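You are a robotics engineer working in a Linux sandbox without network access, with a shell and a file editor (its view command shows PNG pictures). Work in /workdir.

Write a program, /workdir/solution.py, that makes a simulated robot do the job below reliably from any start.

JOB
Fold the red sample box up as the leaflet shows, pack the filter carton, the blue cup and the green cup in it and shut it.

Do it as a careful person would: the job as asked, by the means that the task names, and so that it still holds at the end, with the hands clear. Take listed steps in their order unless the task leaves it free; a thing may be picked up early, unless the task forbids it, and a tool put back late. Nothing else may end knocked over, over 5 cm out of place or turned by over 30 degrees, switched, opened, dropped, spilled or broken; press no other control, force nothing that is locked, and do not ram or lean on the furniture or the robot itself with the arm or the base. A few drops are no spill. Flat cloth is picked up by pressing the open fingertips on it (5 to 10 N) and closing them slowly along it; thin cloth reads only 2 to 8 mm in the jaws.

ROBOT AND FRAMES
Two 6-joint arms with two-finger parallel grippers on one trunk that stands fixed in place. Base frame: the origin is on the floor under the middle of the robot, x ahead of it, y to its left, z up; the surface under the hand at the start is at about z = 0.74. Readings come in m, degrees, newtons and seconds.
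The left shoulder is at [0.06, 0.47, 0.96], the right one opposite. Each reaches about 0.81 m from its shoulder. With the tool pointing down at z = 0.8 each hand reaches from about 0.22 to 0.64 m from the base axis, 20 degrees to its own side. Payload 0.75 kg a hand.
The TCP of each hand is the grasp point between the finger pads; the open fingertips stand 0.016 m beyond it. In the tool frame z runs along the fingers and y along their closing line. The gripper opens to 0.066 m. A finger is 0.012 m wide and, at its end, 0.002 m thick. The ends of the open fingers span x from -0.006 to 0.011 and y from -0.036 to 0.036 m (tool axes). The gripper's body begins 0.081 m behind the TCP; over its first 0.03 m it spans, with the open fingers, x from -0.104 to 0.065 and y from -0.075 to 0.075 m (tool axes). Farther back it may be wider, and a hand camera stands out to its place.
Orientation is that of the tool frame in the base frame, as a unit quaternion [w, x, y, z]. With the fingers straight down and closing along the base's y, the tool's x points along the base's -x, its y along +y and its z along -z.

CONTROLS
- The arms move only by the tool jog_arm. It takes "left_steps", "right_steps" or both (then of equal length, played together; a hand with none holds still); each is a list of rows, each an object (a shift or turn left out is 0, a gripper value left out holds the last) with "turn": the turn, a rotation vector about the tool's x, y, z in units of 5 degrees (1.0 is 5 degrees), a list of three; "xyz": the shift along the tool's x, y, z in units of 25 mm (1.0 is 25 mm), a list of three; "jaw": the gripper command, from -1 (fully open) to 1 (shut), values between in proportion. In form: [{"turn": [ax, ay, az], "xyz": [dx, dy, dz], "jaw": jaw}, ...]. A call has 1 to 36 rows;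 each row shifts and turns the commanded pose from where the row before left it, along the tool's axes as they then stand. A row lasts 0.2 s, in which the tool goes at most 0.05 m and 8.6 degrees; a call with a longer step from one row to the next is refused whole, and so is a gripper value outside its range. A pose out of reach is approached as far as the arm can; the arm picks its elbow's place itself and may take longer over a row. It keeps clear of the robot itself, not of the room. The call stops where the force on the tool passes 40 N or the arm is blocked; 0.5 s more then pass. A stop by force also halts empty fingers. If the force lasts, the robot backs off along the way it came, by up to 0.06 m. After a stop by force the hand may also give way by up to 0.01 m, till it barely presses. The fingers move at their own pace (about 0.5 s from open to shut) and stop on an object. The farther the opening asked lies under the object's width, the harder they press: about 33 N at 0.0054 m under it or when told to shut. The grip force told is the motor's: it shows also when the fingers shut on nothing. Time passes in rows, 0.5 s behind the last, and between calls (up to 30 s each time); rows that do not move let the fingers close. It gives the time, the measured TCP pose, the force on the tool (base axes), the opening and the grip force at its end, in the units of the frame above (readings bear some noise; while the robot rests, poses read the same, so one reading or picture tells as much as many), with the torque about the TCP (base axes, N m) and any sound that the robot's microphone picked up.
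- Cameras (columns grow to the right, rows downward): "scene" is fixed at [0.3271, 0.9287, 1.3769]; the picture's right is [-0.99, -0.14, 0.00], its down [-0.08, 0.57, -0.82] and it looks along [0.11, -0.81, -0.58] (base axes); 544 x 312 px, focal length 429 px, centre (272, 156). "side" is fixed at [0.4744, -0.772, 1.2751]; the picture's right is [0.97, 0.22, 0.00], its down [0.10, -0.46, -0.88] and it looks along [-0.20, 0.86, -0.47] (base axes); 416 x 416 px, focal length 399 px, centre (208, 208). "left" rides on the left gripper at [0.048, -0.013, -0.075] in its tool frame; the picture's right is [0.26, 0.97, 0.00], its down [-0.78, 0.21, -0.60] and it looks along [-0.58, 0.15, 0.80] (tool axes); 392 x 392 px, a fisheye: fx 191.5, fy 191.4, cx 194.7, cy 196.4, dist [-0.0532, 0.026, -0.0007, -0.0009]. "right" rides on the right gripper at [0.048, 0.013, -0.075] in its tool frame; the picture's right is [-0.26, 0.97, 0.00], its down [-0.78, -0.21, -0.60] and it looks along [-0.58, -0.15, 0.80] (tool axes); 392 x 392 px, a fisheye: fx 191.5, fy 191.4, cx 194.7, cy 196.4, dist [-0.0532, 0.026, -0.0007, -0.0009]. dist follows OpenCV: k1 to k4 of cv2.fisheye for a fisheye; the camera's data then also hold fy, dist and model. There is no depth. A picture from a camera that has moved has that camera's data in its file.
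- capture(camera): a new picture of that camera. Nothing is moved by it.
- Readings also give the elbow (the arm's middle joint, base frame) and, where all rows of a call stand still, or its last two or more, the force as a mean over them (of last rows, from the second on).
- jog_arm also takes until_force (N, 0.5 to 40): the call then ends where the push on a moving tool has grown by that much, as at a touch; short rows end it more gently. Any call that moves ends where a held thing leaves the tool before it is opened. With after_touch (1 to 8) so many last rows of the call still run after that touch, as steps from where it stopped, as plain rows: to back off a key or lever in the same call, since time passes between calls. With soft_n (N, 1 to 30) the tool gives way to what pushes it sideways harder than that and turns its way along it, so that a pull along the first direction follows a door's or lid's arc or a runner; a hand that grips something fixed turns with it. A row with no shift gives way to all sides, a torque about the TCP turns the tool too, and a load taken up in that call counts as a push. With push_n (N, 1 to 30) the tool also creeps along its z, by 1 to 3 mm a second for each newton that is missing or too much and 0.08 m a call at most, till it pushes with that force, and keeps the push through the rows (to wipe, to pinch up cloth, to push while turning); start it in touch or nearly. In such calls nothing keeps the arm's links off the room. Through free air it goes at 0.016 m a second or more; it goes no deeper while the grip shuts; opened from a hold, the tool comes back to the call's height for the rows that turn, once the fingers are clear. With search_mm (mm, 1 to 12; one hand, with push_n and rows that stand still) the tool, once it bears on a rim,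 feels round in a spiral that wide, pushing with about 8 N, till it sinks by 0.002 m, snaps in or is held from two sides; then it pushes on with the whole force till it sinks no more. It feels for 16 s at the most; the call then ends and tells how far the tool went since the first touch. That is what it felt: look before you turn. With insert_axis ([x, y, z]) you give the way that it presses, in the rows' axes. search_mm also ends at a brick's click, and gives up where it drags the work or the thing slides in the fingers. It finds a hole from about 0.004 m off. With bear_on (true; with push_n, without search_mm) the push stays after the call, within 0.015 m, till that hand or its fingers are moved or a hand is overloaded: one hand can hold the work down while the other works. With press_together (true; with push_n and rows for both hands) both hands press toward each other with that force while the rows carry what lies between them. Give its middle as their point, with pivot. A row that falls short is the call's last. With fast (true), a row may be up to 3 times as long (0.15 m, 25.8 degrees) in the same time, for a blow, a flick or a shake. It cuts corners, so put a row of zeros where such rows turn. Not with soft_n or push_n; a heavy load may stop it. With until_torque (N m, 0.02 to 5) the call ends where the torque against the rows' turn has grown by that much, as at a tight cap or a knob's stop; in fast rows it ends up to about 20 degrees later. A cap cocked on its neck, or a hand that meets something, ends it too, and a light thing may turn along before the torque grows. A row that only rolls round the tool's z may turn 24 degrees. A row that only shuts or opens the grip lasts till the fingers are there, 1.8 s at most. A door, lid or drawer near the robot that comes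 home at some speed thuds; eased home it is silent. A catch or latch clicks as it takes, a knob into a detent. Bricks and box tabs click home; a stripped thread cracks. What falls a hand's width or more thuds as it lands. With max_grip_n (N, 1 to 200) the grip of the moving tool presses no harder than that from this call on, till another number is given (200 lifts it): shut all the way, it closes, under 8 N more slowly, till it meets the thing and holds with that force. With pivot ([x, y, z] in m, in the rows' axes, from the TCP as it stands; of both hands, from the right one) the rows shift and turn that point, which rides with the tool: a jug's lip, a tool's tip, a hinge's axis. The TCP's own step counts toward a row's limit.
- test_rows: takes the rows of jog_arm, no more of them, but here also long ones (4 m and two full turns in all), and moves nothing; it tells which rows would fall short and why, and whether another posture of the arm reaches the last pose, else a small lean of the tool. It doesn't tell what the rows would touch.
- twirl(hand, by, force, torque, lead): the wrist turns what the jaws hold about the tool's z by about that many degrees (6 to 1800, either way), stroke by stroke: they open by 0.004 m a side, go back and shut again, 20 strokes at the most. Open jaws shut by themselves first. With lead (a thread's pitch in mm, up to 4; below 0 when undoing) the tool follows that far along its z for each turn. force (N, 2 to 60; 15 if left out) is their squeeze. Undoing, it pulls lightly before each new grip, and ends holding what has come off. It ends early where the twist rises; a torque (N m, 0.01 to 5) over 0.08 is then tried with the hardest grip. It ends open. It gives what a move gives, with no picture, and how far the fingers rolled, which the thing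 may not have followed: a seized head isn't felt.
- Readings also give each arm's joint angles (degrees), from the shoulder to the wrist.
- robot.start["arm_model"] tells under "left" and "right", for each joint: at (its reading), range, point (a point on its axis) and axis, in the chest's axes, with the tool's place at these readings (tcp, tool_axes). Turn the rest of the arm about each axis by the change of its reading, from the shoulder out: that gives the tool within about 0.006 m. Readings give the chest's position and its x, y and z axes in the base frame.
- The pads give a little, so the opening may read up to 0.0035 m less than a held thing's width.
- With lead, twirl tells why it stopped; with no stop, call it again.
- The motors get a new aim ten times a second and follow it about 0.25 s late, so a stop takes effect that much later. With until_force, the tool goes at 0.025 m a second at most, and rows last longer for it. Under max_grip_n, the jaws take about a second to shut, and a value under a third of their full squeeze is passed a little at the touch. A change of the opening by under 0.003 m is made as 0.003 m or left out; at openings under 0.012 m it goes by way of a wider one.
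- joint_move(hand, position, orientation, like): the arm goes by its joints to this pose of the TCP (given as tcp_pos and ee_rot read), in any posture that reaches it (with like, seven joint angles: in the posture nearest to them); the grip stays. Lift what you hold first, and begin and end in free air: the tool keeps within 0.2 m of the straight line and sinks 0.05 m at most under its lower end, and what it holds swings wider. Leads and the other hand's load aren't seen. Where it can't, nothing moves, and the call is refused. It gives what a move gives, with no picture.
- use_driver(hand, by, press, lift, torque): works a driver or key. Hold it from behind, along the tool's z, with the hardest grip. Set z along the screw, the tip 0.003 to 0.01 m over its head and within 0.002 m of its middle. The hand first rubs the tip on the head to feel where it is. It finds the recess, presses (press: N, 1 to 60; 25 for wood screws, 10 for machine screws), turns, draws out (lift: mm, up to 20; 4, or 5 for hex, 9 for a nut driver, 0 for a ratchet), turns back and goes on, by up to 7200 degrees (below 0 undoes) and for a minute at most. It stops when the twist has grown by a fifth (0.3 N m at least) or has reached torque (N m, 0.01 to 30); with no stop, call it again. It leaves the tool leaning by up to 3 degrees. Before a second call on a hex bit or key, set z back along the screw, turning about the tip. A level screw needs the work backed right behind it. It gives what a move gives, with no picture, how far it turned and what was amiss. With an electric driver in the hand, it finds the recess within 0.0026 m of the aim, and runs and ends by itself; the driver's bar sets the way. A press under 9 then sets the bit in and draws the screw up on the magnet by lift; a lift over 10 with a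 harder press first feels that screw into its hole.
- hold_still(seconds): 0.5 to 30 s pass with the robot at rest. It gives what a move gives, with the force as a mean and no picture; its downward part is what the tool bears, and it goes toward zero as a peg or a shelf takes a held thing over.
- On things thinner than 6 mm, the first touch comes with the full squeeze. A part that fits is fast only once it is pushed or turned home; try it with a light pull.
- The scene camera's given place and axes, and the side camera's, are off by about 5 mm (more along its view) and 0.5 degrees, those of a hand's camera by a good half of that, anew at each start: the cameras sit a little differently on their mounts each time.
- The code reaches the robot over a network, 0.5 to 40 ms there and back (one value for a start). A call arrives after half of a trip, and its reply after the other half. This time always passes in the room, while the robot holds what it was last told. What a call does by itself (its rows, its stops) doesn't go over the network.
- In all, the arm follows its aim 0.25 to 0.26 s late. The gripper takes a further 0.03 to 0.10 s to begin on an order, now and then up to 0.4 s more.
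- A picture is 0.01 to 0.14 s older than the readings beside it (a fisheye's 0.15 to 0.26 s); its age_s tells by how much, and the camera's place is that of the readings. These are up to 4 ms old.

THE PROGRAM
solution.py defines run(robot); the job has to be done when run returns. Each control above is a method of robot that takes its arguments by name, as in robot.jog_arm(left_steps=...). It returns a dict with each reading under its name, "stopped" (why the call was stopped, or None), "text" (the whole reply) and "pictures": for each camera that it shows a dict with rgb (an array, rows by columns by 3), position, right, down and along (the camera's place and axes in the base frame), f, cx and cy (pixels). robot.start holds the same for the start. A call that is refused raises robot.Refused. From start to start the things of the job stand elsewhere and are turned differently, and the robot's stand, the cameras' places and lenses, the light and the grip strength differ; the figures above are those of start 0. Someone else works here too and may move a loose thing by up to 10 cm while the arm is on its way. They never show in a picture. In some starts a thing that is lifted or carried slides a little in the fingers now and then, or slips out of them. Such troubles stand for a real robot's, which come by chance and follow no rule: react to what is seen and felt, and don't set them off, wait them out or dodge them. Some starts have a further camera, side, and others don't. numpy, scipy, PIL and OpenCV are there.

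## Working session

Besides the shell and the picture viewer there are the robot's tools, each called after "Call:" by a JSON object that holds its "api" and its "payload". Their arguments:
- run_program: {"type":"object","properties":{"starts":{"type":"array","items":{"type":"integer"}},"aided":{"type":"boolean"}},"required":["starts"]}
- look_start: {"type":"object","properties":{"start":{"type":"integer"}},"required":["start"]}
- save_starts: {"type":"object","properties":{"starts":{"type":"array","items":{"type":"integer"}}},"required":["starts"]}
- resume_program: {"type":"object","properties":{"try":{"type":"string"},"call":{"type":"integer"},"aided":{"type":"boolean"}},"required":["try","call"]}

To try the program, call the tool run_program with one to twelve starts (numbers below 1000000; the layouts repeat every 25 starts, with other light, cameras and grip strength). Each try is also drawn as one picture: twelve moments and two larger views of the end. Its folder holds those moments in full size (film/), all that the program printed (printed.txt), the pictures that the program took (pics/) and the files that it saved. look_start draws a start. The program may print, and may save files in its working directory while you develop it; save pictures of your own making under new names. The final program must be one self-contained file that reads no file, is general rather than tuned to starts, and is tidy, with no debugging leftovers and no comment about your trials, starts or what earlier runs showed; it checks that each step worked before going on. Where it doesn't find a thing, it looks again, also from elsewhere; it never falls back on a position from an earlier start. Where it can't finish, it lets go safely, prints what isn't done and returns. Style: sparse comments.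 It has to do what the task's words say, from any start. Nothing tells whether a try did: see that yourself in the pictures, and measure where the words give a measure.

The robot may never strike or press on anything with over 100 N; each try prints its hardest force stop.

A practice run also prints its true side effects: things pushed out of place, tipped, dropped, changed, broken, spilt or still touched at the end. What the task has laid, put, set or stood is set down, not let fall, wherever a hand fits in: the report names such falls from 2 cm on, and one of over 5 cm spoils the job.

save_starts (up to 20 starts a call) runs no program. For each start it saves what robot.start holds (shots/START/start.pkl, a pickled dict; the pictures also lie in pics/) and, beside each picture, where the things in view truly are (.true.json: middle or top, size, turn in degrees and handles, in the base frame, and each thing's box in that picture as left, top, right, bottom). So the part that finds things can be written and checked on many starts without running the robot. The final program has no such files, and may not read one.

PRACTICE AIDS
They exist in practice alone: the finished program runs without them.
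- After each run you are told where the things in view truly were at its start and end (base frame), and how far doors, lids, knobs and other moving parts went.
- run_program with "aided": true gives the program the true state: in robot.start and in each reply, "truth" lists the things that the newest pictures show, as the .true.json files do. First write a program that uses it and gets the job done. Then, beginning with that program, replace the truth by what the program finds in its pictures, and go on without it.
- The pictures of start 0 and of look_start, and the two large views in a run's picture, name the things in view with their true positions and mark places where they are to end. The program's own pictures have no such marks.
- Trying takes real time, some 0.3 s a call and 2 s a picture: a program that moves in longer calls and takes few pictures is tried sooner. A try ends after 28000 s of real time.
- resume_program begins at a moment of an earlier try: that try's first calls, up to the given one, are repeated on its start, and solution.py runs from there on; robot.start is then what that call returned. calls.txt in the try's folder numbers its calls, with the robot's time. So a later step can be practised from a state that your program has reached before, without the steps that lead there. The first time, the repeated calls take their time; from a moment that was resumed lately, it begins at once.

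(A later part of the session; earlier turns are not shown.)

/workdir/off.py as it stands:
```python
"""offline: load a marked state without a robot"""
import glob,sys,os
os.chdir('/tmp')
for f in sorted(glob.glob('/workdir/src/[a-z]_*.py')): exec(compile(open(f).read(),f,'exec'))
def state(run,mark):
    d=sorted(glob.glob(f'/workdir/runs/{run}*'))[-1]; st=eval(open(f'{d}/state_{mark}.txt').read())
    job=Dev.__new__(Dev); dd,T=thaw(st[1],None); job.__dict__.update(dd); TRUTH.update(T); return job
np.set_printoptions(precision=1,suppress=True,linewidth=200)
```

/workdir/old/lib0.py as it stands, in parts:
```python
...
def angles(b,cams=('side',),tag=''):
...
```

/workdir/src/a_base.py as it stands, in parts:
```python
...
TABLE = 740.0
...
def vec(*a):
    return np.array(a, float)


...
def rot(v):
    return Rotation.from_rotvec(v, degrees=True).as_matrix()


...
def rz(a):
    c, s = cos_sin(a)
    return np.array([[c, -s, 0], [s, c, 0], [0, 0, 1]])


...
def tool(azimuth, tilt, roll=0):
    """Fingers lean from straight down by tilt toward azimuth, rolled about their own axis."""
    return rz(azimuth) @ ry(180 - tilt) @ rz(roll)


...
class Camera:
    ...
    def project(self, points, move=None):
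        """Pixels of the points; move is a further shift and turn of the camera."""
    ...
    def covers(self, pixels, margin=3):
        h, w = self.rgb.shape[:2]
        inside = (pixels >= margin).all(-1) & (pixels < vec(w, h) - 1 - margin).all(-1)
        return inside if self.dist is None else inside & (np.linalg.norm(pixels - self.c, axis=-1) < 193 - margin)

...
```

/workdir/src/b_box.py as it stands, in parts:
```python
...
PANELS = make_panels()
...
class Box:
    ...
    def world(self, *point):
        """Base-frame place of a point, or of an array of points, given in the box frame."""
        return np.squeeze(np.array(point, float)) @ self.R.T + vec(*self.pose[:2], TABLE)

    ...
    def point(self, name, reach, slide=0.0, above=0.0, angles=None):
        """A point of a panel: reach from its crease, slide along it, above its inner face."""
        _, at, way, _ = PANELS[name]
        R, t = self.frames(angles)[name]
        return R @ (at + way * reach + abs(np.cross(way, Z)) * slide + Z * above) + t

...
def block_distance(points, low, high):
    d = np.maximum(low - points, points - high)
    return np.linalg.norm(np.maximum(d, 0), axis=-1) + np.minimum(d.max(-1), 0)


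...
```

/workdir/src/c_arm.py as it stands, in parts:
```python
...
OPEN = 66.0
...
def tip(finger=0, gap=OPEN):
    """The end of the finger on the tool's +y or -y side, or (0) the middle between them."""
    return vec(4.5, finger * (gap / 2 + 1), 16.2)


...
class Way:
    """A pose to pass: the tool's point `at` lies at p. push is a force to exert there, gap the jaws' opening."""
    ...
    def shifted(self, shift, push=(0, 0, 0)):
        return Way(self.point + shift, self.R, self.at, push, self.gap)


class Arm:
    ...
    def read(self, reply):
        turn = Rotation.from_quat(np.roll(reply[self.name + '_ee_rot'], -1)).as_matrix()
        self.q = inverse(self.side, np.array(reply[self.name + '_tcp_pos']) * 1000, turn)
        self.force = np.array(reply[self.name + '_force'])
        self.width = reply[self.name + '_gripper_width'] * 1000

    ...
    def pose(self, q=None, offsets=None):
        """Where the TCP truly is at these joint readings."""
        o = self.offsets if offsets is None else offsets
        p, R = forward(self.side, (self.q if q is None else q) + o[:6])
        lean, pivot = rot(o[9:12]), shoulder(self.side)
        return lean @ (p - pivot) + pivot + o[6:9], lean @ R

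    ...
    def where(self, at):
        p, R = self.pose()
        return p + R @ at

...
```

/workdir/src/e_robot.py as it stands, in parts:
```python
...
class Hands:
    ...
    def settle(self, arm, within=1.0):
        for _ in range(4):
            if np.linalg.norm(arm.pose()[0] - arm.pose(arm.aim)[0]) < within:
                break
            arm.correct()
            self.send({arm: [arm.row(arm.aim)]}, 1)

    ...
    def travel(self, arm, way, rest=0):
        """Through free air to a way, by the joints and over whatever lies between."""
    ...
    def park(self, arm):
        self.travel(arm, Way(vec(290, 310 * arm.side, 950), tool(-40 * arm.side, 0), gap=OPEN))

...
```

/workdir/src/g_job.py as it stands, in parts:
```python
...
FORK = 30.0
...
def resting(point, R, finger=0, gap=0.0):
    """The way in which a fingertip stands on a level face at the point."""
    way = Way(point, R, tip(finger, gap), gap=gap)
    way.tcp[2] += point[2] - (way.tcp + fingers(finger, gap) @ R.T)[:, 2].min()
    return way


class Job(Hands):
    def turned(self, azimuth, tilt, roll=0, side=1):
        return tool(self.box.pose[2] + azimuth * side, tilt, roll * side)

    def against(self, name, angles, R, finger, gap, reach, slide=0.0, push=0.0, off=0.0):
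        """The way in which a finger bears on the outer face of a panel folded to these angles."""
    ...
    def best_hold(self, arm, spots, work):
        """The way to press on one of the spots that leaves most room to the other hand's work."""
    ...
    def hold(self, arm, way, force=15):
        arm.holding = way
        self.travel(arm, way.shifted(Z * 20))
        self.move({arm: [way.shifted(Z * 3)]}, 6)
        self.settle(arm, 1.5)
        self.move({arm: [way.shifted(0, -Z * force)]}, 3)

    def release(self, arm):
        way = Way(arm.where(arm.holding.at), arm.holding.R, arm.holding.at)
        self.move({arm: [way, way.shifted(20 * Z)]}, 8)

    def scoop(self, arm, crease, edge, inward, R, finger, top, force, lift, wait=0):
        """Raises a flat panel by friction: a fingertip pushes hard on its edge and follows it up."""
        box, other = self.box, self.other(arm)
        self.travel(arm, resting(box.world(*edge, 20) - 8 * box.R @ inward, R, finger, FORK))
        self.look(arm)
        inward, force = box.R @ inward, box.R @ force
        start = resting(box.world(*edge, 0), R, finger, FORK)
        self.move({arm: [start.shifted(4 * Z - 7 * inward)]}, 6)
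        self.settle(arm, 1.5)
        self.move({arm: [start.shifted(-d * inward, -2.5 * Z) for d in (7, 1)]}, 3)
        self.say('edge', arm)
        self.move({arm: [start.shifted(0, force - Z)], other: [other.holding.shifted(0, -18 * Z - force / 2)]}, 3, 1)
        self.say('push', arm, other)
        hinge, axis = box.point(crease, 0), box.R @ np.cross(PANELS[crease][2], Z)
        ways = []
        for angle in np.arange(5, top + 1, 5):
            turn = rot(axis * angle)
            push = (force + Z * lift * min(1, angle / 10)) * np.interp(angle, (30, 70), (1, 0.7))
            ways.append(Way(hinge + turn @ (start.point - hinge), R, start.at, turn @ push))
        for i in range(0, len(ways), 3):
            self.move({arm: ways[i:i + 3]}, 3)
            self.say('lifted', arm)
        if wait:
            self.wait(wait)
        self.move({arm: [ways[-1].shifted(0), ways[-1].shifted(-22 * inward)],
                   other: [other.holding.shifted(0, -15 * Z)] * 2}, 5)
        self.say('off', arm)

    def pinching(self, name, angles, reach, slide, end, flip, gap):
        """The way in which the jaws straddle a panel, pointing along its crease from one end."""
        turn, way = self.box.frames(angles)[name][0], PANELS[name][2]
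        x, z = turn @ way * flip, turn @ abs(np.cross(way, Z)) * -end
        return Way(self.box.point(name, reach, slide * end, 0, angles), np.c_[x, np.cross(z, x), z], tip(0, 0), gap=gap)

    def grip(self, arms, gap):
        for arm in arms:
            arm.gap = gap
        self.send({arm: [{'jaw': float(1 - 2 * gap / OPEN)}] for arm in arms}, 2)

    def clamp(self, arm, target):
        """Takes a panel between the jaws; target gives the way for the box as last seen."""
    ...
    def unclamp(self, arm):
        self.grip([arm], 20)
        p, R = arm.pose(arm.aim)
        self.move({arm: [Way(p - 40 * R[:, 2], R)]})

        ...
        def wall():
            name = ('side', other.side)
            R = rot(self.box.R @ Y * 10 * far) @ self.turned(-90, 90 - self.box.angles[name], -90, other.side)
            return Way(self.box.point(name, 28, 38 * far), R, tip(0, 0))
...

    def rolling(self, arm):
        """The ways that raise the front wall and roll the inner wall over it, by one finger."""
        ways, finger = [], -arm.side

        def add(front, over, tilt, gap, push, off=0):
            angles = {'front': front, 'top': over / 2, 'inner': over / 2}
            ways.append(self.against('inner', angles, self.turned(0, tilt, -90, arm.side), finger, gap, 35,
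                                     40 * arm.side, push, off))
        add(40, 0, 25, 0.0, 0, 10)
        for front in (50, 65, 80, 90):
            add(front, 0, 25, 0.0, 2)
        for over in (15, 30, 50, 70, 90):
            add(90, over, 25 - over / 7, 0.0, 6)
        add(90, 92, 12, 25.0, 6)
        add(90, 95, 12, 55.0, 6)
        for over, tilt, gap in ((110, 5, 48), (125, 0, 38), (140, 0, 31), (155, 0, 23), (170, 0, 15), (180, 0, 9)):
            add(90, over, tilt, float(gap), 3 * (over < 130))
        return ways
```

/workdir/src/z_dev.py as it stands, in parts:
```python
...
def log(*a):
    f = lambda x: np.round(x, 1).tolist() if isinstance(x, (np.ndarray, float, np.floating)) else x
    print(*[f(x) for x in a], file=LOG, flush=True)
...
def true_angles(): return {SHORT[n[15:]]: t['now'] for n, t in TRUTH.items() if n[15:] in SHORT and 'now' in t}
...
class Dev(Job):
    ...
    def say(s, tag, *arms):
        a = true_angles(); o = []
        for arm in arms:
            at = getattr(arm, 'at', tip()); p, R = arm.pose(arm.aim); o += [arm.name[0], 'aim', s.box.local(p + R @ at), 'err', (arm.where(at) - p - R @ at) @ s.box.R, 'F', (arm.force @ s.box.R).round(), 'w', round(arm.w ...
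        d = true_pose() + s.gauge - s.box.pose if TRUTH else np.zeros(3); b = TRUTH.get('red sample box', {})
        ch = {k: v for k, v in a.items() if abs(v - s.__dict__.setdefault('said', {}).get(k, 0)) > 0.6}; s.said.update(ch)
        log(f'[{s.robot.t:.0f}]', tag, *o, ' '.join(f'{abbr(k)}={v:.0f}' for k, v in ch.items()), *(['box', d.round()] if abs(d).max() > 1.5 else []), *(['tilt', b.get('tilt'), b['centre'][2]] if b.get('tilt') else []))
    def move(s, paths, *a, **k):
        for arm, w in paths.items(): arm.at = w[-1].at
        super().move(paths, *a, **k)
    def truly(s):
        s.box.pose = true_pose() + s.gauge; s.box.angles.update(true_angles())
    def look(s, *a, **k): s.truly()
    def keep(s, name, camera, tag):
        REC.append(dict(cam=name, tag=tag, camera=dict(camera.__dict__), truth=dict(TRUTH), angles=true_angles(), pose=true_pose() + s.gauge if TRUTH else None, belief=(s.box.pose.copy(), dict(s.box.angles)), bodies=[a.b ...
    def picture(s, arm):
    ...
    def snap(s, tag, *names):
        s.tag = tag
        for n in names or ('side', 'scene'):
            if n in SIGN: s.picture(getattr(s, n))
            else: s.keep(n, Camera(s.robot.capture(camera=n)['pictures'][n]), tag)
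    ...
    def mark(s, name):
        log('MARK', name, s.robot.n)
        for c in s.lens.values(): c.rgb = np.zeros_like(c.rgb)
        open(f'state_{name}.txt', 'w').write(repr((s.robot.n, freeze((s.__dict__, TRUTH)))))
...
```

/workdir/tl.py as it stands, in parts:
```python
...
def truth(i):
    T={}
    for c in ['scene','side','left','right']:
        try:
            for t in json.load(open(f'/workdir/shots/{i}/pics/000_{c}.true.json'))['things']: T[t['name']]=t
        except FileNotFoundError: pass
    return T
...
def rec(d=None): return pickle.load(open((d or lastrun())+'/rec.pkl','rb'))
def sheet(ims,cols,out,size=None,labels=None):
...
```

View /workdir/v/a.png

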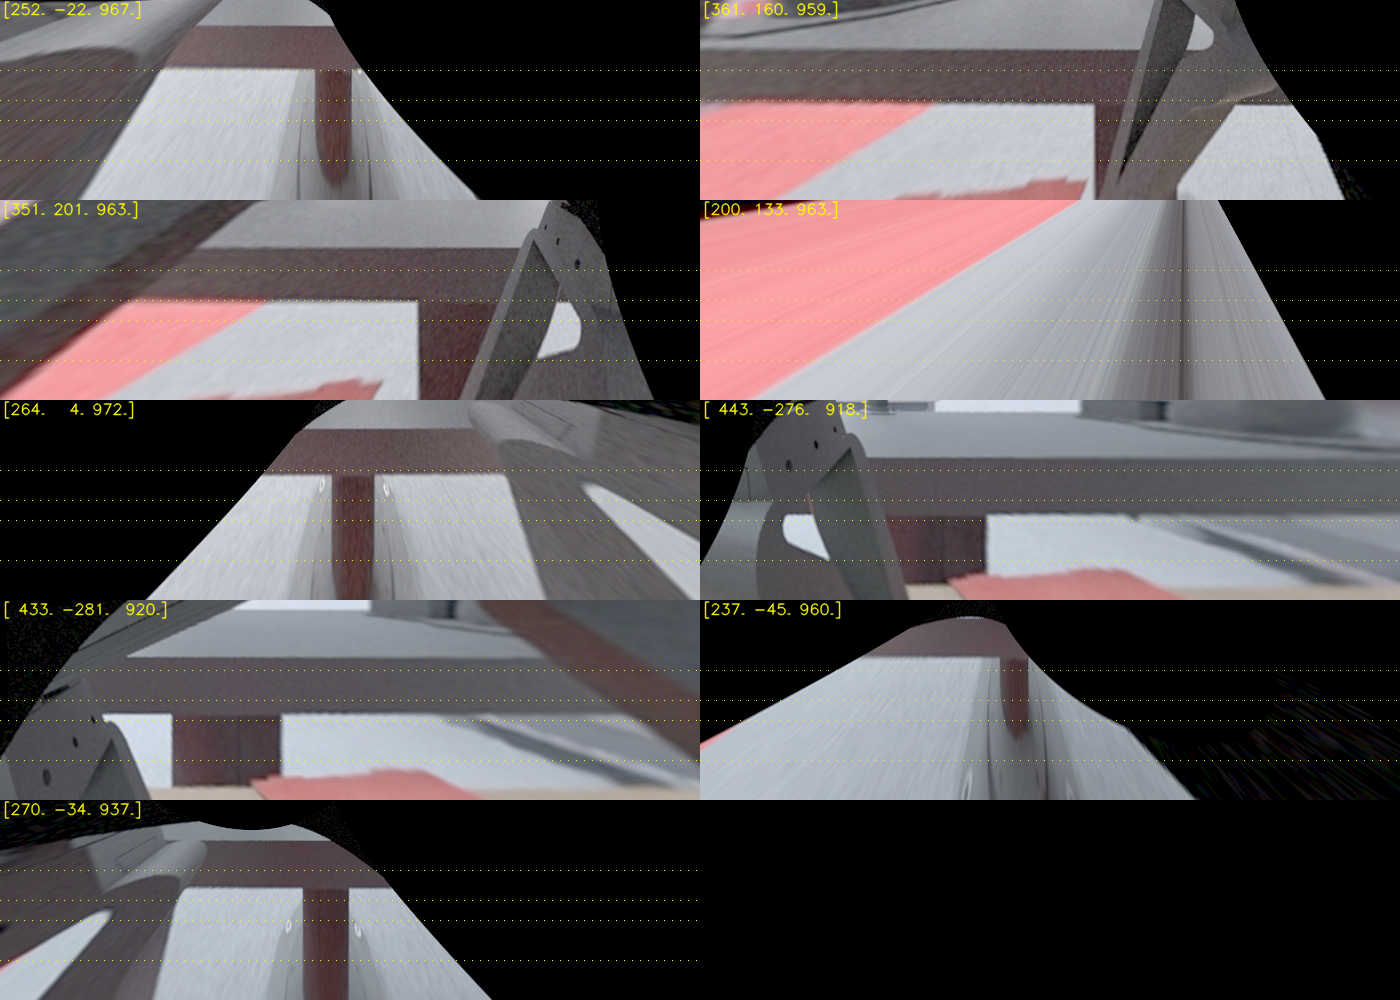

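```bash
cd /workdir && sed -i 's/^PLATE = .*/PLATE = vec(-300, -700, 775), vec(178, 700, 835)/' src/e_robot.py && cat > t16.py <<'EOF'
exec(open('/workdir/off.py').read())
import sys; sys.path.insert(0,'/workdir')
from tl import *
ims=[]
for d,i in (('016_start2',2),('016_start11',11)):
  T=truth(i)
  try: R=rec('/workdir/runs/'+d)
  except Exception as e: print(e); continue
  if not isinstance(R[0],dict) or 'camera' not in R[0]: print(type(R[0]), R[0].keys() if isinstance(R[0],dict) else len(R[0])); continue
R=rec('/workdir/runs/017_start2')+rec('/workdir/runs/021_start2'); T=truth(2)
for n in ('blue cup','green cup','filter carton'):
    P=np.array(T[n]['centre'])*1000; o=[]
    for r in R:
        c=Camera.__new__(Camera); c.__dict__.update(r['camera'])
        if c.dist is None: continue
        u=c.project(P)
        if c.covers(u[None],20)[0] and (u[1]<170 or abs(u[0]-195)<50): o.append((np.linalg.norm(P-c.p),c,u))
    for d,c,u in sorted(o,key=lambda a:a[0])[:4]:
        f=300/(191*110/d); ims.append(cv2.warpAffine(c.rgb,np.array([[f,0,150-f*u[0]],[0,f,150-f*u[1]]]),(300,300),flags=cv2.INTER_CUBIC))
sheet(ims,4,'/workdir/v/a.png')
EOF
python3 t16.py
```

```text
<class 'dict'> dict_keys(['kind', 'r'])
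<class 'dict'> dict_keys(['kind', 'r'])
```

View /workdir/v/a.png

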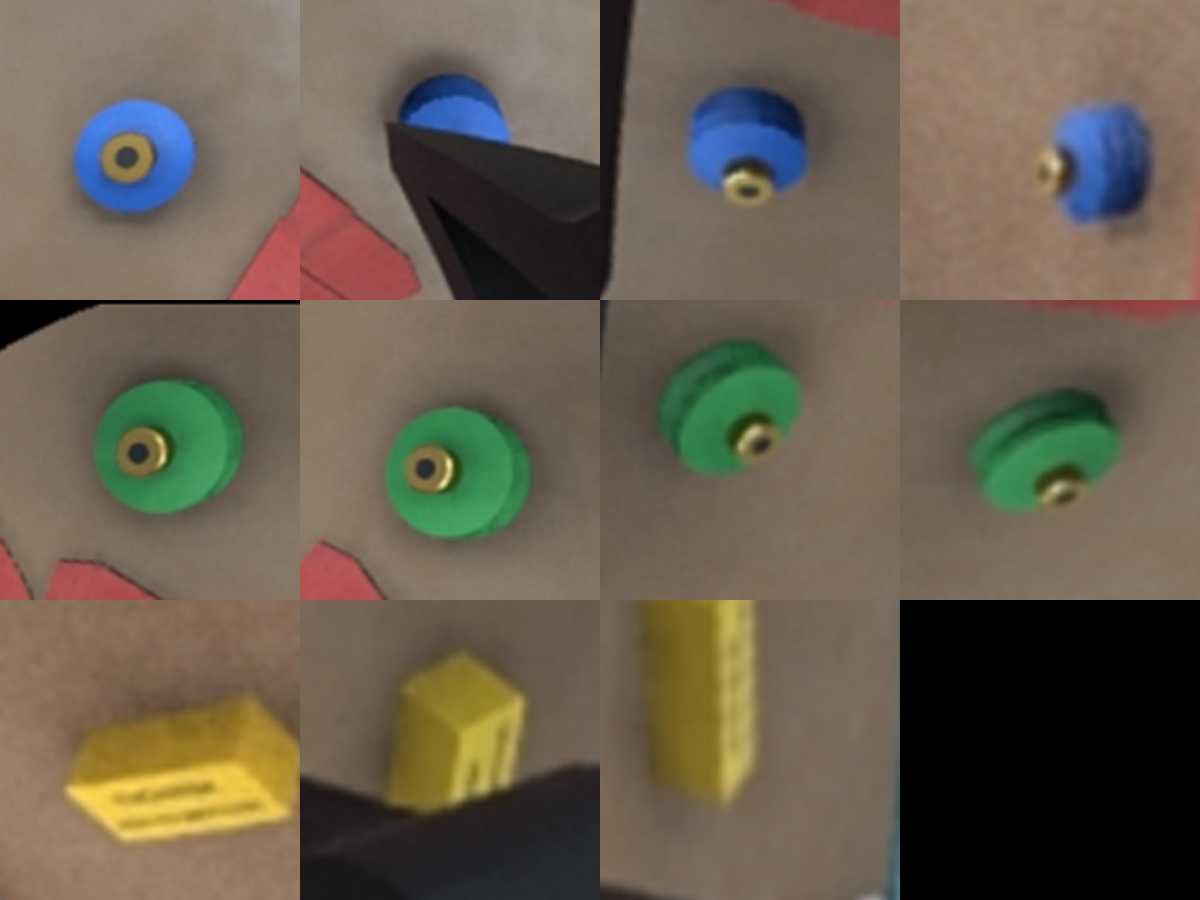

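```bash
cd /workdir && cat >> src/b_box.py <<'EOF'


class Item:
    def __init__(self, name, size, pose):
        self.name, self.size, self.pose, self.z = name, vec(*size), vec(*pose), TABLE
        self.round = size[0] == size[1]

    def distance(self, points):
        local = (points - vec(*self.pose[:2], self.z)) @ rz(self.pose[2])
        if self.round:
            local = np.stack([np.hypot(local[..., 0], local[..., 1]), 0 * local[..., 1], local[..., 2]], -1)
        return block_distance(local, self.size * (-0.5, -0.5, 0), self.size * (0.5, 0.5, 1))


SIZES = {'filter carton': (75, 36, 30), 'blue cup': (42, 42, 32), 'green cup': (52, 52, 29)}
EOF
python3 - <<'EOF'
p='/workdir/src/z_dev.py'; t=open(p).read()
t=t.replace("s.box.angles.update(true_angles())\n","""s.box.angles.update(true_angles())
        for n, size in SIZES.items():
            if n in TRUTH: s.items[n] = Item(n, size, vec(*TRUTH[n]['centre'][:2], 0) * 1000 + s.gauge + TRUTH[n]['yaw'] * Z); s.items[n].z = TRUTH[n]['foot_top_z'][0] * 1000
""")
open(p,'w').write(t)
EOF
cat >> src/g_job.py <<'EOF'

    def shift_item(self, arm, name, pose, azimuth, tilt):
        item = self.items.pop(name)
        R = tool(azimuth, tilt)
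        start = Way(vec(*item.pose[:2], TABLE + 7), R, tip(0, 0), gap=OPEN)
        self.travel(arm, start.shifted(-45 * R[:, 2]))
        self.move({arm: [start]}, 8)
        self.settle(arm)
        self.grip([arm], 0)
        self.say('got', arm)
        end = Way(vec(*pose[:2], TABLE + 7), rz(pose[2]) @ R, tip(0, 0))
        start.gap = None
        self.move({arm: [start.shifted(10 * Z), end.shifted(10 * Z)]}, 15)
        self.move({arm: [end]}, 4)
        self.grip([arm], OPEN)
        self.move({arm: [end.shifted(-45 * end.R[:, 2])]})

    def shift_box(self, arm, wall, pose):
        """Slides the box to the pose by a wall."""
        self.clamp(arm, wall)
        start, ways = self.box.pose.copy(), []
        for t in np.linspace(0, 1, 6)[1:]:
            self.box.pose = start + (pose - start) * t
            ways.append(wall())
        self.move({arm: ways}, 8)
        self.settle(arm)
        self.say('moved', arm)
        self.unclamp(arm)

    def side_wall(self, arm, x=0, pitch=0):
        name = ('side', arm.side)
        R = rot(self.box.R @ Y * pitch) @ self.turned(-90, 90 - self.box.angles[name], -90, arm.side)
        return Way(self.box.point(name, 28, x), R, tip(0, 0))
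EOF
cat > x6.py <<'EOF'
class Test(Dev):
    def test(s, stage):
        s.look()
        s.shift_item(s.right, 'blue cup', (330, -450, -20), 30, 10); s.look()
        s.shift_item(s.right, 'green cup', (420, -450, -20), 30, 10); s.look(); s.park(s.right)
        s.shift_box(s.left, lambda: s.side_wall(s.left, 20), vec(400, -50, -32)); s.look(); s.say('there'); log(s.box.pose, [i.pose for i in s.items.values()])
        s.park(s.left); s.snap('there'); s.mark('turned')
EOF
./mk x6.py 022 ears
```

```text
runs/022_start2 MARK ears 172
```

Call:
{"api": "resume_program", "payload": {"try": "022_start2", "call": 172, "aided": true}}

```text
start 2: the program ran to its end; ended at 423 s after 32 calls; force stops 0; side effects: none; picture: runs/026_start2/film.png
truly, at the start (base frame, m): red sample box middle [0.388, -0.023, 0.741], turned -85.0 degrees; filter carton middle [0.5, 0.246, 0.755], turned 0.0 degrees; red sample box inside top [0.39, -0.023, 0.743], turned -85.0 degrees; blue cup middle [0.348, -0.228, 0.756], turned -110.0 degrees; green cup middle [0.498, -0.216, 0.754], turned 70.0 degrees; red sample box right side middle [0.399, -0.139, 0.741], turned to 0.0 degrees (shut 90.0, open 0.0); red sample box left side middle [0.378, 0.093, 0.741], turned to 0.0 degrees (shut 90.0, open 0.0); red sample box right back ear middle [0.486, -0.131, 0.741], turned to 0.0 degrees (shut 90.0, open 0.0); red sample box left front ear middle [0.289, 0.085, 0.741], turned to -0.0 degrees (shut 90.0, open 0.0); red sample box right front ear middle [0.309, -0.146, 0.741], turned to -0.0 degrees (shut 90.0, open 0.0); red sample box front wall middle [0.3, -0.031, 0.741], turned to -0.0 degrees (shut 90.0, open 0.0); red sample box left back ear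 middle [0.466, 0.1, 0.741], turned to 0.0 degrees (shut 90.0, open 0.0); red sample box wall top middle [0.272, -0.033, 0.741], turned to -0.0 degrees (shut 90.0, open 0.0); red sample box right lid wing middle [0.572, -0.112, 0.741], turned to 0.0 degrees (shut 90.0, open 0.0); red sample box inner wall middle [0.245, -0.035, 0.741], turned to -0.0 degrees (shut 90.0, open 0.0); red sample box back wall middle [0.477, -0.015, 0.741], turned to -0.0 degrees (shut 90.0, open 0.0)
truly, at the end (base frame, m): red sample box middle [0.399, -0.049, 0.742], turned -122.0 degrees; filter carton middle [0.5, 0.246, 0.755], turned 0.0 degrees; red sample box inside top [0.4, -0.05, 0.743], turned -122.0 degrees; blue cup middle [0.328, -0.451, 0.756], turned -134.0 degrees; green cup middle [0.417, -0.451, 0.754], turned 42.0 degrees; red sample box right side middle [0.346, -0.132, 0.765], turned to 74.5 degrees (shut 90.0, open 0.0); red sample box right back ear middle [0.414, -0.143, 0.772], turned to 85.3 degrees (shut 90.0, open 0.0); red sample box right front ear middle [0.308, -0.075, 0.773], turned to 84.5 degrees (shut 90.0, open 0.0); red sample box right lid wing middle [0.491, -0.232, 0.742], turned to 0.4 degrees (shut 90.0, open 0.0); red sample box left front ear middle [0.381, 0.041, 0.771], turned to 85.5 degrees (shut 90.0, open 0.0); red sample box inner wall middle [0.277, 0.028, 0.742], turned to -0.0 degrees (shut 90.0, open 0.0); red sample box back wall middle [0.474, -0.097, 0.742], turned to -0.0 degrees (shut 90.0, open 0.0); red sample box wall top middle [0.3, 0.013, 0.742], turned to -0.0 degrees (shut 90.0, open 0.0); red sample box left side middle [0.45, 0.032, 0.766], turned to 79.8 degrees (shut 90.0, open 0.0); red sample box lid middle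 [0.544, -0.141, 0.742], turned to 0.1 degrees (shut 90.0, open 0.0); red sample box front wall middle [0.323, -0.002, 0.742], turned to 0.3 degrees (shut 90.0, open 0.0)
truly, parts that move: red sample box right side turns from 90 (shut) to 0 (open) degrees: 0 at the start, 0 to 74.5 on the way, 74.5 at the end; red sample box left side turns from 90 (shut) to 0 (open) degrees: 0 at the start, 0 to 80 on the way, 79.8 at the end; red sample box right back ear turns from 90 (shut) to 0 (open) degrees: 0 at the start, 0 to 85.3 on the way, 85.3 at the end; red sample box left front ear turns from 90 (shut) to 0 (open) degrees: -0 at the start, -0 to 85.5 on the way, 85.5 at the end; red sample box right front ear turns from 90 (shut) to 0 (open) degrees: -0 at the start, -0 to 84.5 on the way, 84.5 at the end; red sample box front wall turns from 90 (shut) to 0 (open) degrees: -0 at the start, -0 to 0.3 on the way, 0.3 at the end; red sample box left back ear turns from 90 (shut) to 0 (open) degrees: 0 at the start, 0 to 84.9 on the way, 84.9 at the end; red sample box wall top turns from 90 (shut) to 0 (open) degrees: -0 at the start, -0 to -0 on the way, -0 at the end
```

```bash
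cd /workdir && W=250 ./L
```

```text
[373] got r aim [-62.0, -200.2, 7.0] err [0.1, -0.1, 0.8] F [-7.0, -5.0, 4.0] w 27.4 
[388] got r aim [88.5, -198.6, 7.0] err [0.4, -0.6, 0.5] F [-10.0, -5.0, 4.0] w 33.8 
TEXT ['left hand out of reach, approached as far as the arm can: row 1 (row 1: joint 2 at its end (1 is at the shoulder); short by 0.007 m and 1.0 degrees)']
[414] moved l aim [20.0, 96.1, 29.1] err [-1.6, 0.4, 0.4] F [-22.0, 5.0, 3.0] w 1.8 
[417] there 
[399.7, -48.7, -32.0] [array([ 5.00713193e+02,  2.46301216e+02, -2.88013893e-02]), array([ 328.71319324, -450.69878376, -134.02880139]), array([ 417.71319324, -450.69878376,   41.97119861])]
MARK turned 204
END 204 423.3 real 17
```

```bash
cd /workdir && python3 - <<'EOF'
p='/workdir/src/g_job.py'; t=open(p).read()
a=t.index("    def scoop("); b=t.index("    def pinching(")
t=t[:a]+'''    def scoop(self, arm, crease, edge, inward, R, finger, top, force, lift):
        """Raises a flat panel by friction: a fingertip pushes hard on its edge and follows it up."""
        box, other = self.box, self.other(arm)
        self.travel(arm, resting(box.world(*edge, 20) - 6 * box.R @ inward, R, finger, FORK))
        self.look(arm)
        inward, force = box.R @ inward, box.R @ force
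        start = resting(box.world(*edge, 0), R, finger, FORK)
        self.move({arm: [start.shifted(4 * Z - 5 * inward)]}, 6)
        self.settle(arm, 1.5)
        self.move({arm: [start.shifted(-5 * inward, -5 * Z)]}, 3)
        table = arm.where(start.at)[2] - start.point[2]
        self.say('table', arm)
        self.move({arm: [start.shifted(table * Z, -3 * Z), start.shifted(table * Z, force - 3 * Z)],
                   other: [other.holding.shifted(0, -18 * Z - force * k) for k in (0, 0.5)]}, 3, 1)
        self.say('push', arm, other)
        slip = (arm.where(start.at) - start.point) * (1, 1, 0) + table * Z
        hinge, axis = box.point(crease, 0), box.R @ np.cross(PANELS[crease][2], Z)
        ways = [start.shifted(slip, force)]
        for angle in np.arange(4, top + 1, 4):
            turn = rot(axis * angle)
            ways.append(Way(hinge + slip + turn @ (start.point - hinge), R, start.at,
                            turn @ (force + Z * lift * min(1, angle / 10))))
        for i in range(0, len(ways), 3):
            self.move({arm: ways[i:i + 3]}, 3)
            self.say('lifted', arm)
        self.move({arm: [ways[-1].shifted(0)], other: [other.holding.shifted(0, -15 * Z)]}, 5)
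        self.move({arm: [start.shifted(Z * (ways[-1].point[2] - TABLE) - 6 * inward),
                         start.shifted((table + 5) * Z - 6 * inward)]}, 7)
        self.say('off', arm)

'''+t[b:]
a=t.index("    def rolling("); b=t.index("    def shift_item(")
t=t[:a]+'''    def rolling(self, arm):
        """The ways that raise the front wall and roll the inner wall over it."""
        ways, s = [], arm.side

        def add(front, over, tilt, finger, gap, reach, slide, push):
            angles = {'front': front, 'top': over / 2, 'inner': over / 2}
            ways.append(self.against('inner', angles, self.turned(0, tilt, -90, s), finger * s, float(gap), reach,
                                     slide * s, push))
        for front, reach, slide in ((12, 42, 74), (25, 40, 72), (40, 38, 64), (55, 36, 56), (70, 36, 48), (80, 36, 44), (90, 36, 44)):
            add(front, 0, 20, 1, FORK, reach, slide, 2.5)
        for over in (15, 30, 50, 70, 92):
            add(90, over, 20, 1, FORK, 36, 44, 6)
        add(90, 92, 20, 1, 14, 36, 44, 6)
        add(90, 92, 12, 1, 0, 36, 44, 6)
        add(90, 84, 0, -1, 0, 37, 44, 6)
        add(90, 84, 0, -1, 28, 37, 44, 6)
        add(90, 84, 0, -1, 56, 37, 44, 6)
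        for over, gap in ((100, 54), (115, 46), (130, 37), (145, 29), (160, 21), (172, 14), (180, 9)):
            add(90, over, 0, -1, gap, 37, 44, 4 * (over < 130))
        return ways

'''+t[b:]
open(p,'w').write(t)
EOF
cat > x5.py <<'EOF'
class Test(Dev):
    def test(s, stage):
        arm, other = s.left, s.right; sd = arm.side; s.look()
        s.hold(other, s.best_hold(other, [(x, -y*sd) for x in (10, 25) for y in (25, 40)], s.rolling(arm)[6::2])); s.say('hold', other)
        s.scoop(arm, 'front', (-167, 74*sd), X, s.turned(0, 20, -90, sd), sd, 32, vec(12, -4.5*sd, 0), 3.2)
        for i, w in enumerate(s.rolling(arm)):
            s.move({arm: [w]}, 5); s.say(i, arm)
            if i in (11, 16, 20): s.snap(i, 'side')
        s.grip([arm], 0); s.say('squeeze', arm); log(s.sounds); s.snap('end', 'side', 'left')
        s.unclamp(arm); s.release(other); s.say('done'); s.park(arm); s.park(other); s.snap('done'); s.mark('front')
EOF
./mk x5.py 026 turned
```

```text
runs/026_start2 MARK turned 204
```

Call:
{"api": "resume_program", "payload": {"try": "026_start2", "call": 204, "aided": true}}

```text
start 2: the program ran to its end; ended at 498 s after 53 calls; force stops 0; side effects: none; picture: runs/027_start2/film.png
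truly, at the start (base frame, m): red sample box middle [0.388, -0.023, 0.741], turned -85.0 degrees; filter carton middle [0.5, 0.246, 0.755], turned 0.0 degrees; red sample box inside top [0.39, -0.023, 0.743], turned -85.0 degrees; blue cup middle [0.348, -0.228, 0.756], turned -110.0 degrees; green cup middle [0.498, -0.216, 0.754], turned 70.0 degrees; red sample box right side middle [0.399, -0.139, 0.741], turned to 0.0 degrees (shut 90.0, open 0.0); red sample box left side middle [0.378, 0.093, 0.741], turned to 0.0 degrees (shut 90.0, open 0.0); red sample box right back ear middle [0.486, -0.131, 0.741], turned to 0.0 degrees (shut 90.0, open 0.0); red sample box left front ear middle [0.289, 0.085, 0.741], turned to -0.0 degrees (shut 90.0, open 0.0); red sample box right front ear middle [0.309, -0.146, 0.741], turned to -0.0 degrees (shut 90.0, open 0.0); red sample box front wall middle [0.3, -0.031, 0.741], turned to -0.0 degrees (shut 90.0, open 0.0); red sample box left back ear middle [0.466, 0.1, 0.741], turned to 0.0 degrees (shut 90.0, open 0.0); red sample box wall top middle [0.272, -0.033, 0.741], turned to -0.0 degrees (shut 90.0, open 0.0); red sample box right lid wing middle [0.572, -0.112, 0.741], turned to 0.0 degrees (shut 90.0, open 0.0); red sample box inner wall middle [0.245, -0.035, 0.741], turned to -0.0 degrees (shut 90.0, open 0.0); red sample box back wall middle [0.477, -0.015, 0.741], turned to -0.0 degrees (shut 90.0, open 0.0)
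truly, at the end (base frame, m): red sample box middle [0.399, -0.047, 0.741], turned -122.0 degrees; filter carton middle [0.5, 0.246, 0.755], turned 0.0 degrees; red sample box inside top [0.4, -0.048, 0.743], turned -122.0 degrees; blue cup middle [0.328, -0.451, 0.756], turned -134.0 degrees; green cup middle [0.417, -0.451, 0.754], turned 42.0 degrees; red sample box right side middle [0.347, -0.13, 0.765], turned to 74.5 degrees (shut 90.0, open 0.0); red sample box right back ear middle [0.415, -0.141, 0.772], turned to 85.2 degrees (shut 90.0, open 0.0); red sample box right front ear middle [0.308, -0.073, 0.773], turned to 84.5 degrees (shut 90.0, open 0.0); red sample box right lid wing middle [0.493, -0.228, 0.742], turned to 0.3 degrees (shut 90.0, open 0.0); red sample box left front ear middle [0.382, 0.044, 0.772], turned to 86.5 degrees (shut 90.0, open 0.0); red sample box inner wall middle [0.276, 0.029, 0.742], turned to -0.3 degrees (shut 90.0, open 0.0); red sample box back wall middle [0.474, -0.094, 0.742], turned to 0.0 degrees (shut 90.0, open 0.0); red sample box wall top middle [0.3, 0.014, 0.742], turned to -0.2 degrees (shut 90.0, open 0.0); red sample box left side middle [0.45, 0.036, 0.766], turned to 77.4 degrees (shut 90.0, open 0.0); red sample box front wall middle [0.323, 0.0, 0.742], turned to 0.4 degrees (shut 90.0, open 0.0); red sample box lid middle [0.545, -0.137, 0.742], turned to -0.0 degrees (shut 90.0, open 0.0)
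truly, parts that move: red sample box right side turns from 90 (shut) to 0 (open) degrees: 0 at the start, 0 to 74.5 on the way, 74.5 at the end; red sample box left side turns from 90 (shut) to 0 (open) degrees: 0 at the start, 0 to 80 on the way, 77.4 at the end; red sample box right back ear turns from 90 (shut) to 0 (open) degrees: 0 at the start, 0 to 85.3 on the way, 85.2 at the end; red sample box left front ear turns from 90 (shut) to 0 (open) degrees: -0 at the start, -0 to 87.1 on the way, 86.5 at the end; red sample box right front ear turns from 90 (shut) to 0 (open) degrees: -0 at the start, -0 to 84.5 on the way, 84.5 at the end; red sample box front wall turns from 90 (shut) to 0 (open) degrees: -0 at the start, -0 to 4.6 on the way, 0.4 at the end; red sample box left back ear turns from 90 (shut) to 0 (open) degrees: 0 at the start, 0 to 84.9 on the way, 84.9 at the end; red sample box wall top turns from 90 (shut) to 0 (open) degrees: -0 at the start, -0.2 to 5.2 on the way, -0.2 at the end
```

```bash
cd /workdir && W=250 ./L
```

```text
hold 25 -40 -85 15 -90 10.4
[432] hold r aim [25.0, -40.0, 3.5] err [0.6, -1.4, -0.0] F [-0.0, -8.0, 24.0] w 0.0 
[441] table l aim [-172.0, 74.0, 0.3] err [-0.9, -0.1, 0.5] F [-6.0, 2.0, 16.0] w 30.2 
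[443] push l aim [-167.0, 74.0, 0.9] err [0.7, -0.2, 0.6] F [-16.0, 7.0, 7.0] w 31.3 r aim [25.0, -40.0, 3.5] err [0.8, -0.9, 0.1] F [4.0, -11.0, 25.0] w 0.0 
[445] lifted l aim [-165.5, 73.8, 15.2] err [1.0, -0.1, 2.7] F [-9.0, 4.0, -9.0] w 31.3 inner=5 top=5 front=5
[447] lifted l aim [-160.5, 73.8, 36.2] err [8.0, -1.9, 9.6] F [-0.0, -0.0, -7.0] w 29.9 inner=-0 top=-0 front=0
[450] lifted l aim [-151.3, 73.8, 55.6] err [4.3, -1.7, 4.2] F [-0.0, 0.0, -8.0] w 29.9 
[454] off l aim [-173.0, 74.0, 5.9] err [-2.6, 0.1, -1.8] F [-3.0, 1.0, 4.0] w 29.9 
[455] 0 l aim [-161.0, 74.0, 13.0] err [0.5, -0.7, 0.4] F [-8.0, 5.0, 2.0] w 29.9 
[457] 1 l aim [-153.7, 72.0, 34.7] err [1.1, -1.4, 3.2] F [-0.0, 0.0, -9.0] w 29.9 
[458] 2 l aim [-139.8, 64.0, 56.3] err [-0.1, 0.5, 3.5] F [1.0, 1.0, -8.0] w 29.9 
[460] 3 l aim [-119.9, 56.0, 73.8] err [-0.4, 0.5, 1.7] F [-10.0, 5.0, 1.0] w 29.9 
[462] 4 l aim [-97.6, 48.0, 86.3] err [-0.0, 2.0, 2.0] F [-12.0, 5.0, 2.0] w 29.9 
[463] 5 l aim [-82.4, 44.0, 90.9] err [-1.2, 1.8, 2.1] F [-12.0, 6.0, 2.0] w 29.9 
[464] 6 l aim [-66.5, 44.0, 92.7] err [-0.7, 2.2, 0.6] F [-13.0, 6.0, 1.0] w 29.9 
[466] 7 l aim [-56.2, 44.0, 92.0] err [0.4, 5.8, -0.1] F [-12.0, 7.0, 0.0] w 29.9 
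[467] 8 l aim [-46.4, 44.0, 88.7] err [-0.2, 6.9, -2.5] F [-14.0, 7.0, -1.0] w 29.9 
[468] 9 l aim [-35.2, 44.0, 80.7] err [-4.8, 6.5, -6.5] F [-13.0, 5.0, 2.0] w 29.9 
[469] 10 l aim [-27.3, 44.0, 69.3] err [-4.3, 3.2, -8.0] F [-13.0, 4.0, 3.0] w 29.9 
[470] 11 l aim [-23.7, 44.0, 55.5] err [-5.8, 1.6, -9.7] F [-9.0, 4.0, 3.0] w 29.9 
[471] 12 l aim [-23.7, 44.0, 55.5] err [-7.6, -0.1, -11.9] F [18.0, -8.0, -6.0] w 14.0 
[472] 13 l aim [-23.7, 44.0, 55.4] err [-6.8, 0.2, -10.7] F [-15.0, 6.0, 2.0] w 0.0 
[473] 14 l aim [-23.5, 44.0, 60.6] err [-6.0, 0.9, -9.3] F [-20.0, 8.0, 1.0] w 0.0 
[474] 15 l aim [-23.5, 44.0, 60.6] err [-6.7, 0.0, -11.5] F [23.0, -9.0, -5.0] w 28.1 
[475] 16 l aim [-23.5, 44.0, 60.6] err [-7.0, -1.2, -11.6] F [21.0, -10.0, -5.0] w 56.2 feL=69 sL=78
[476] 17 l aim [-22.8, 44.0, 49.8] err [-5.9, -1.9, -6.8] F [-15.0, 6.0, 3.0] w 52.9 feL=70
[477] 18 l aim [-24.7, 44.0, 40.0] err [-5.6, -3.1, -7.0] F [-0.0, 0.0, 2.0] w 46.1 feL=75
[478] 19 l aim [-28.9, 44.0, 31.1] err [-4.5, -3.2, -1.5] F [-3.0, 1.0, 3.0] w 37.1 feL=81
[479] 20 l aim [-35.3, 44.0, 23.5] err [-3.0, -2.5, -0.6] F [-0.0, 0.0, 3.0] w 29.2 feL=85
[480] 21 l aim [-43.2, 44.0, 17.8] err [-3.5, -2.9, -1.8] F [19.0, -8.0, -5.0] w 20.9 feL=86
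[481] 22 l aim [-50.5, 44.0, 14.8] err [-4.1, -1.6, -3.1] F [20.0, -8.0, -6.0] w 14.0 
[482] 23 l aim [-55.6, 44.0, 13.7] err [-5.3, -2.8, -3.3] F [20.0, -8.0, -6.0] w 7.9 feL=86
[483] squeeze l aim [-55.6, 44.0, 13.7] err [-3.6, -4.1, -2.1] F [22.0, -9.0, -2.0] w 1.8 feL=87 sL=77 box [0.0, 2.0, 0.0]
[487] done  box [0.0, 2.0, 0.0]
MARK front 257
END 257 497.7 real 28
```

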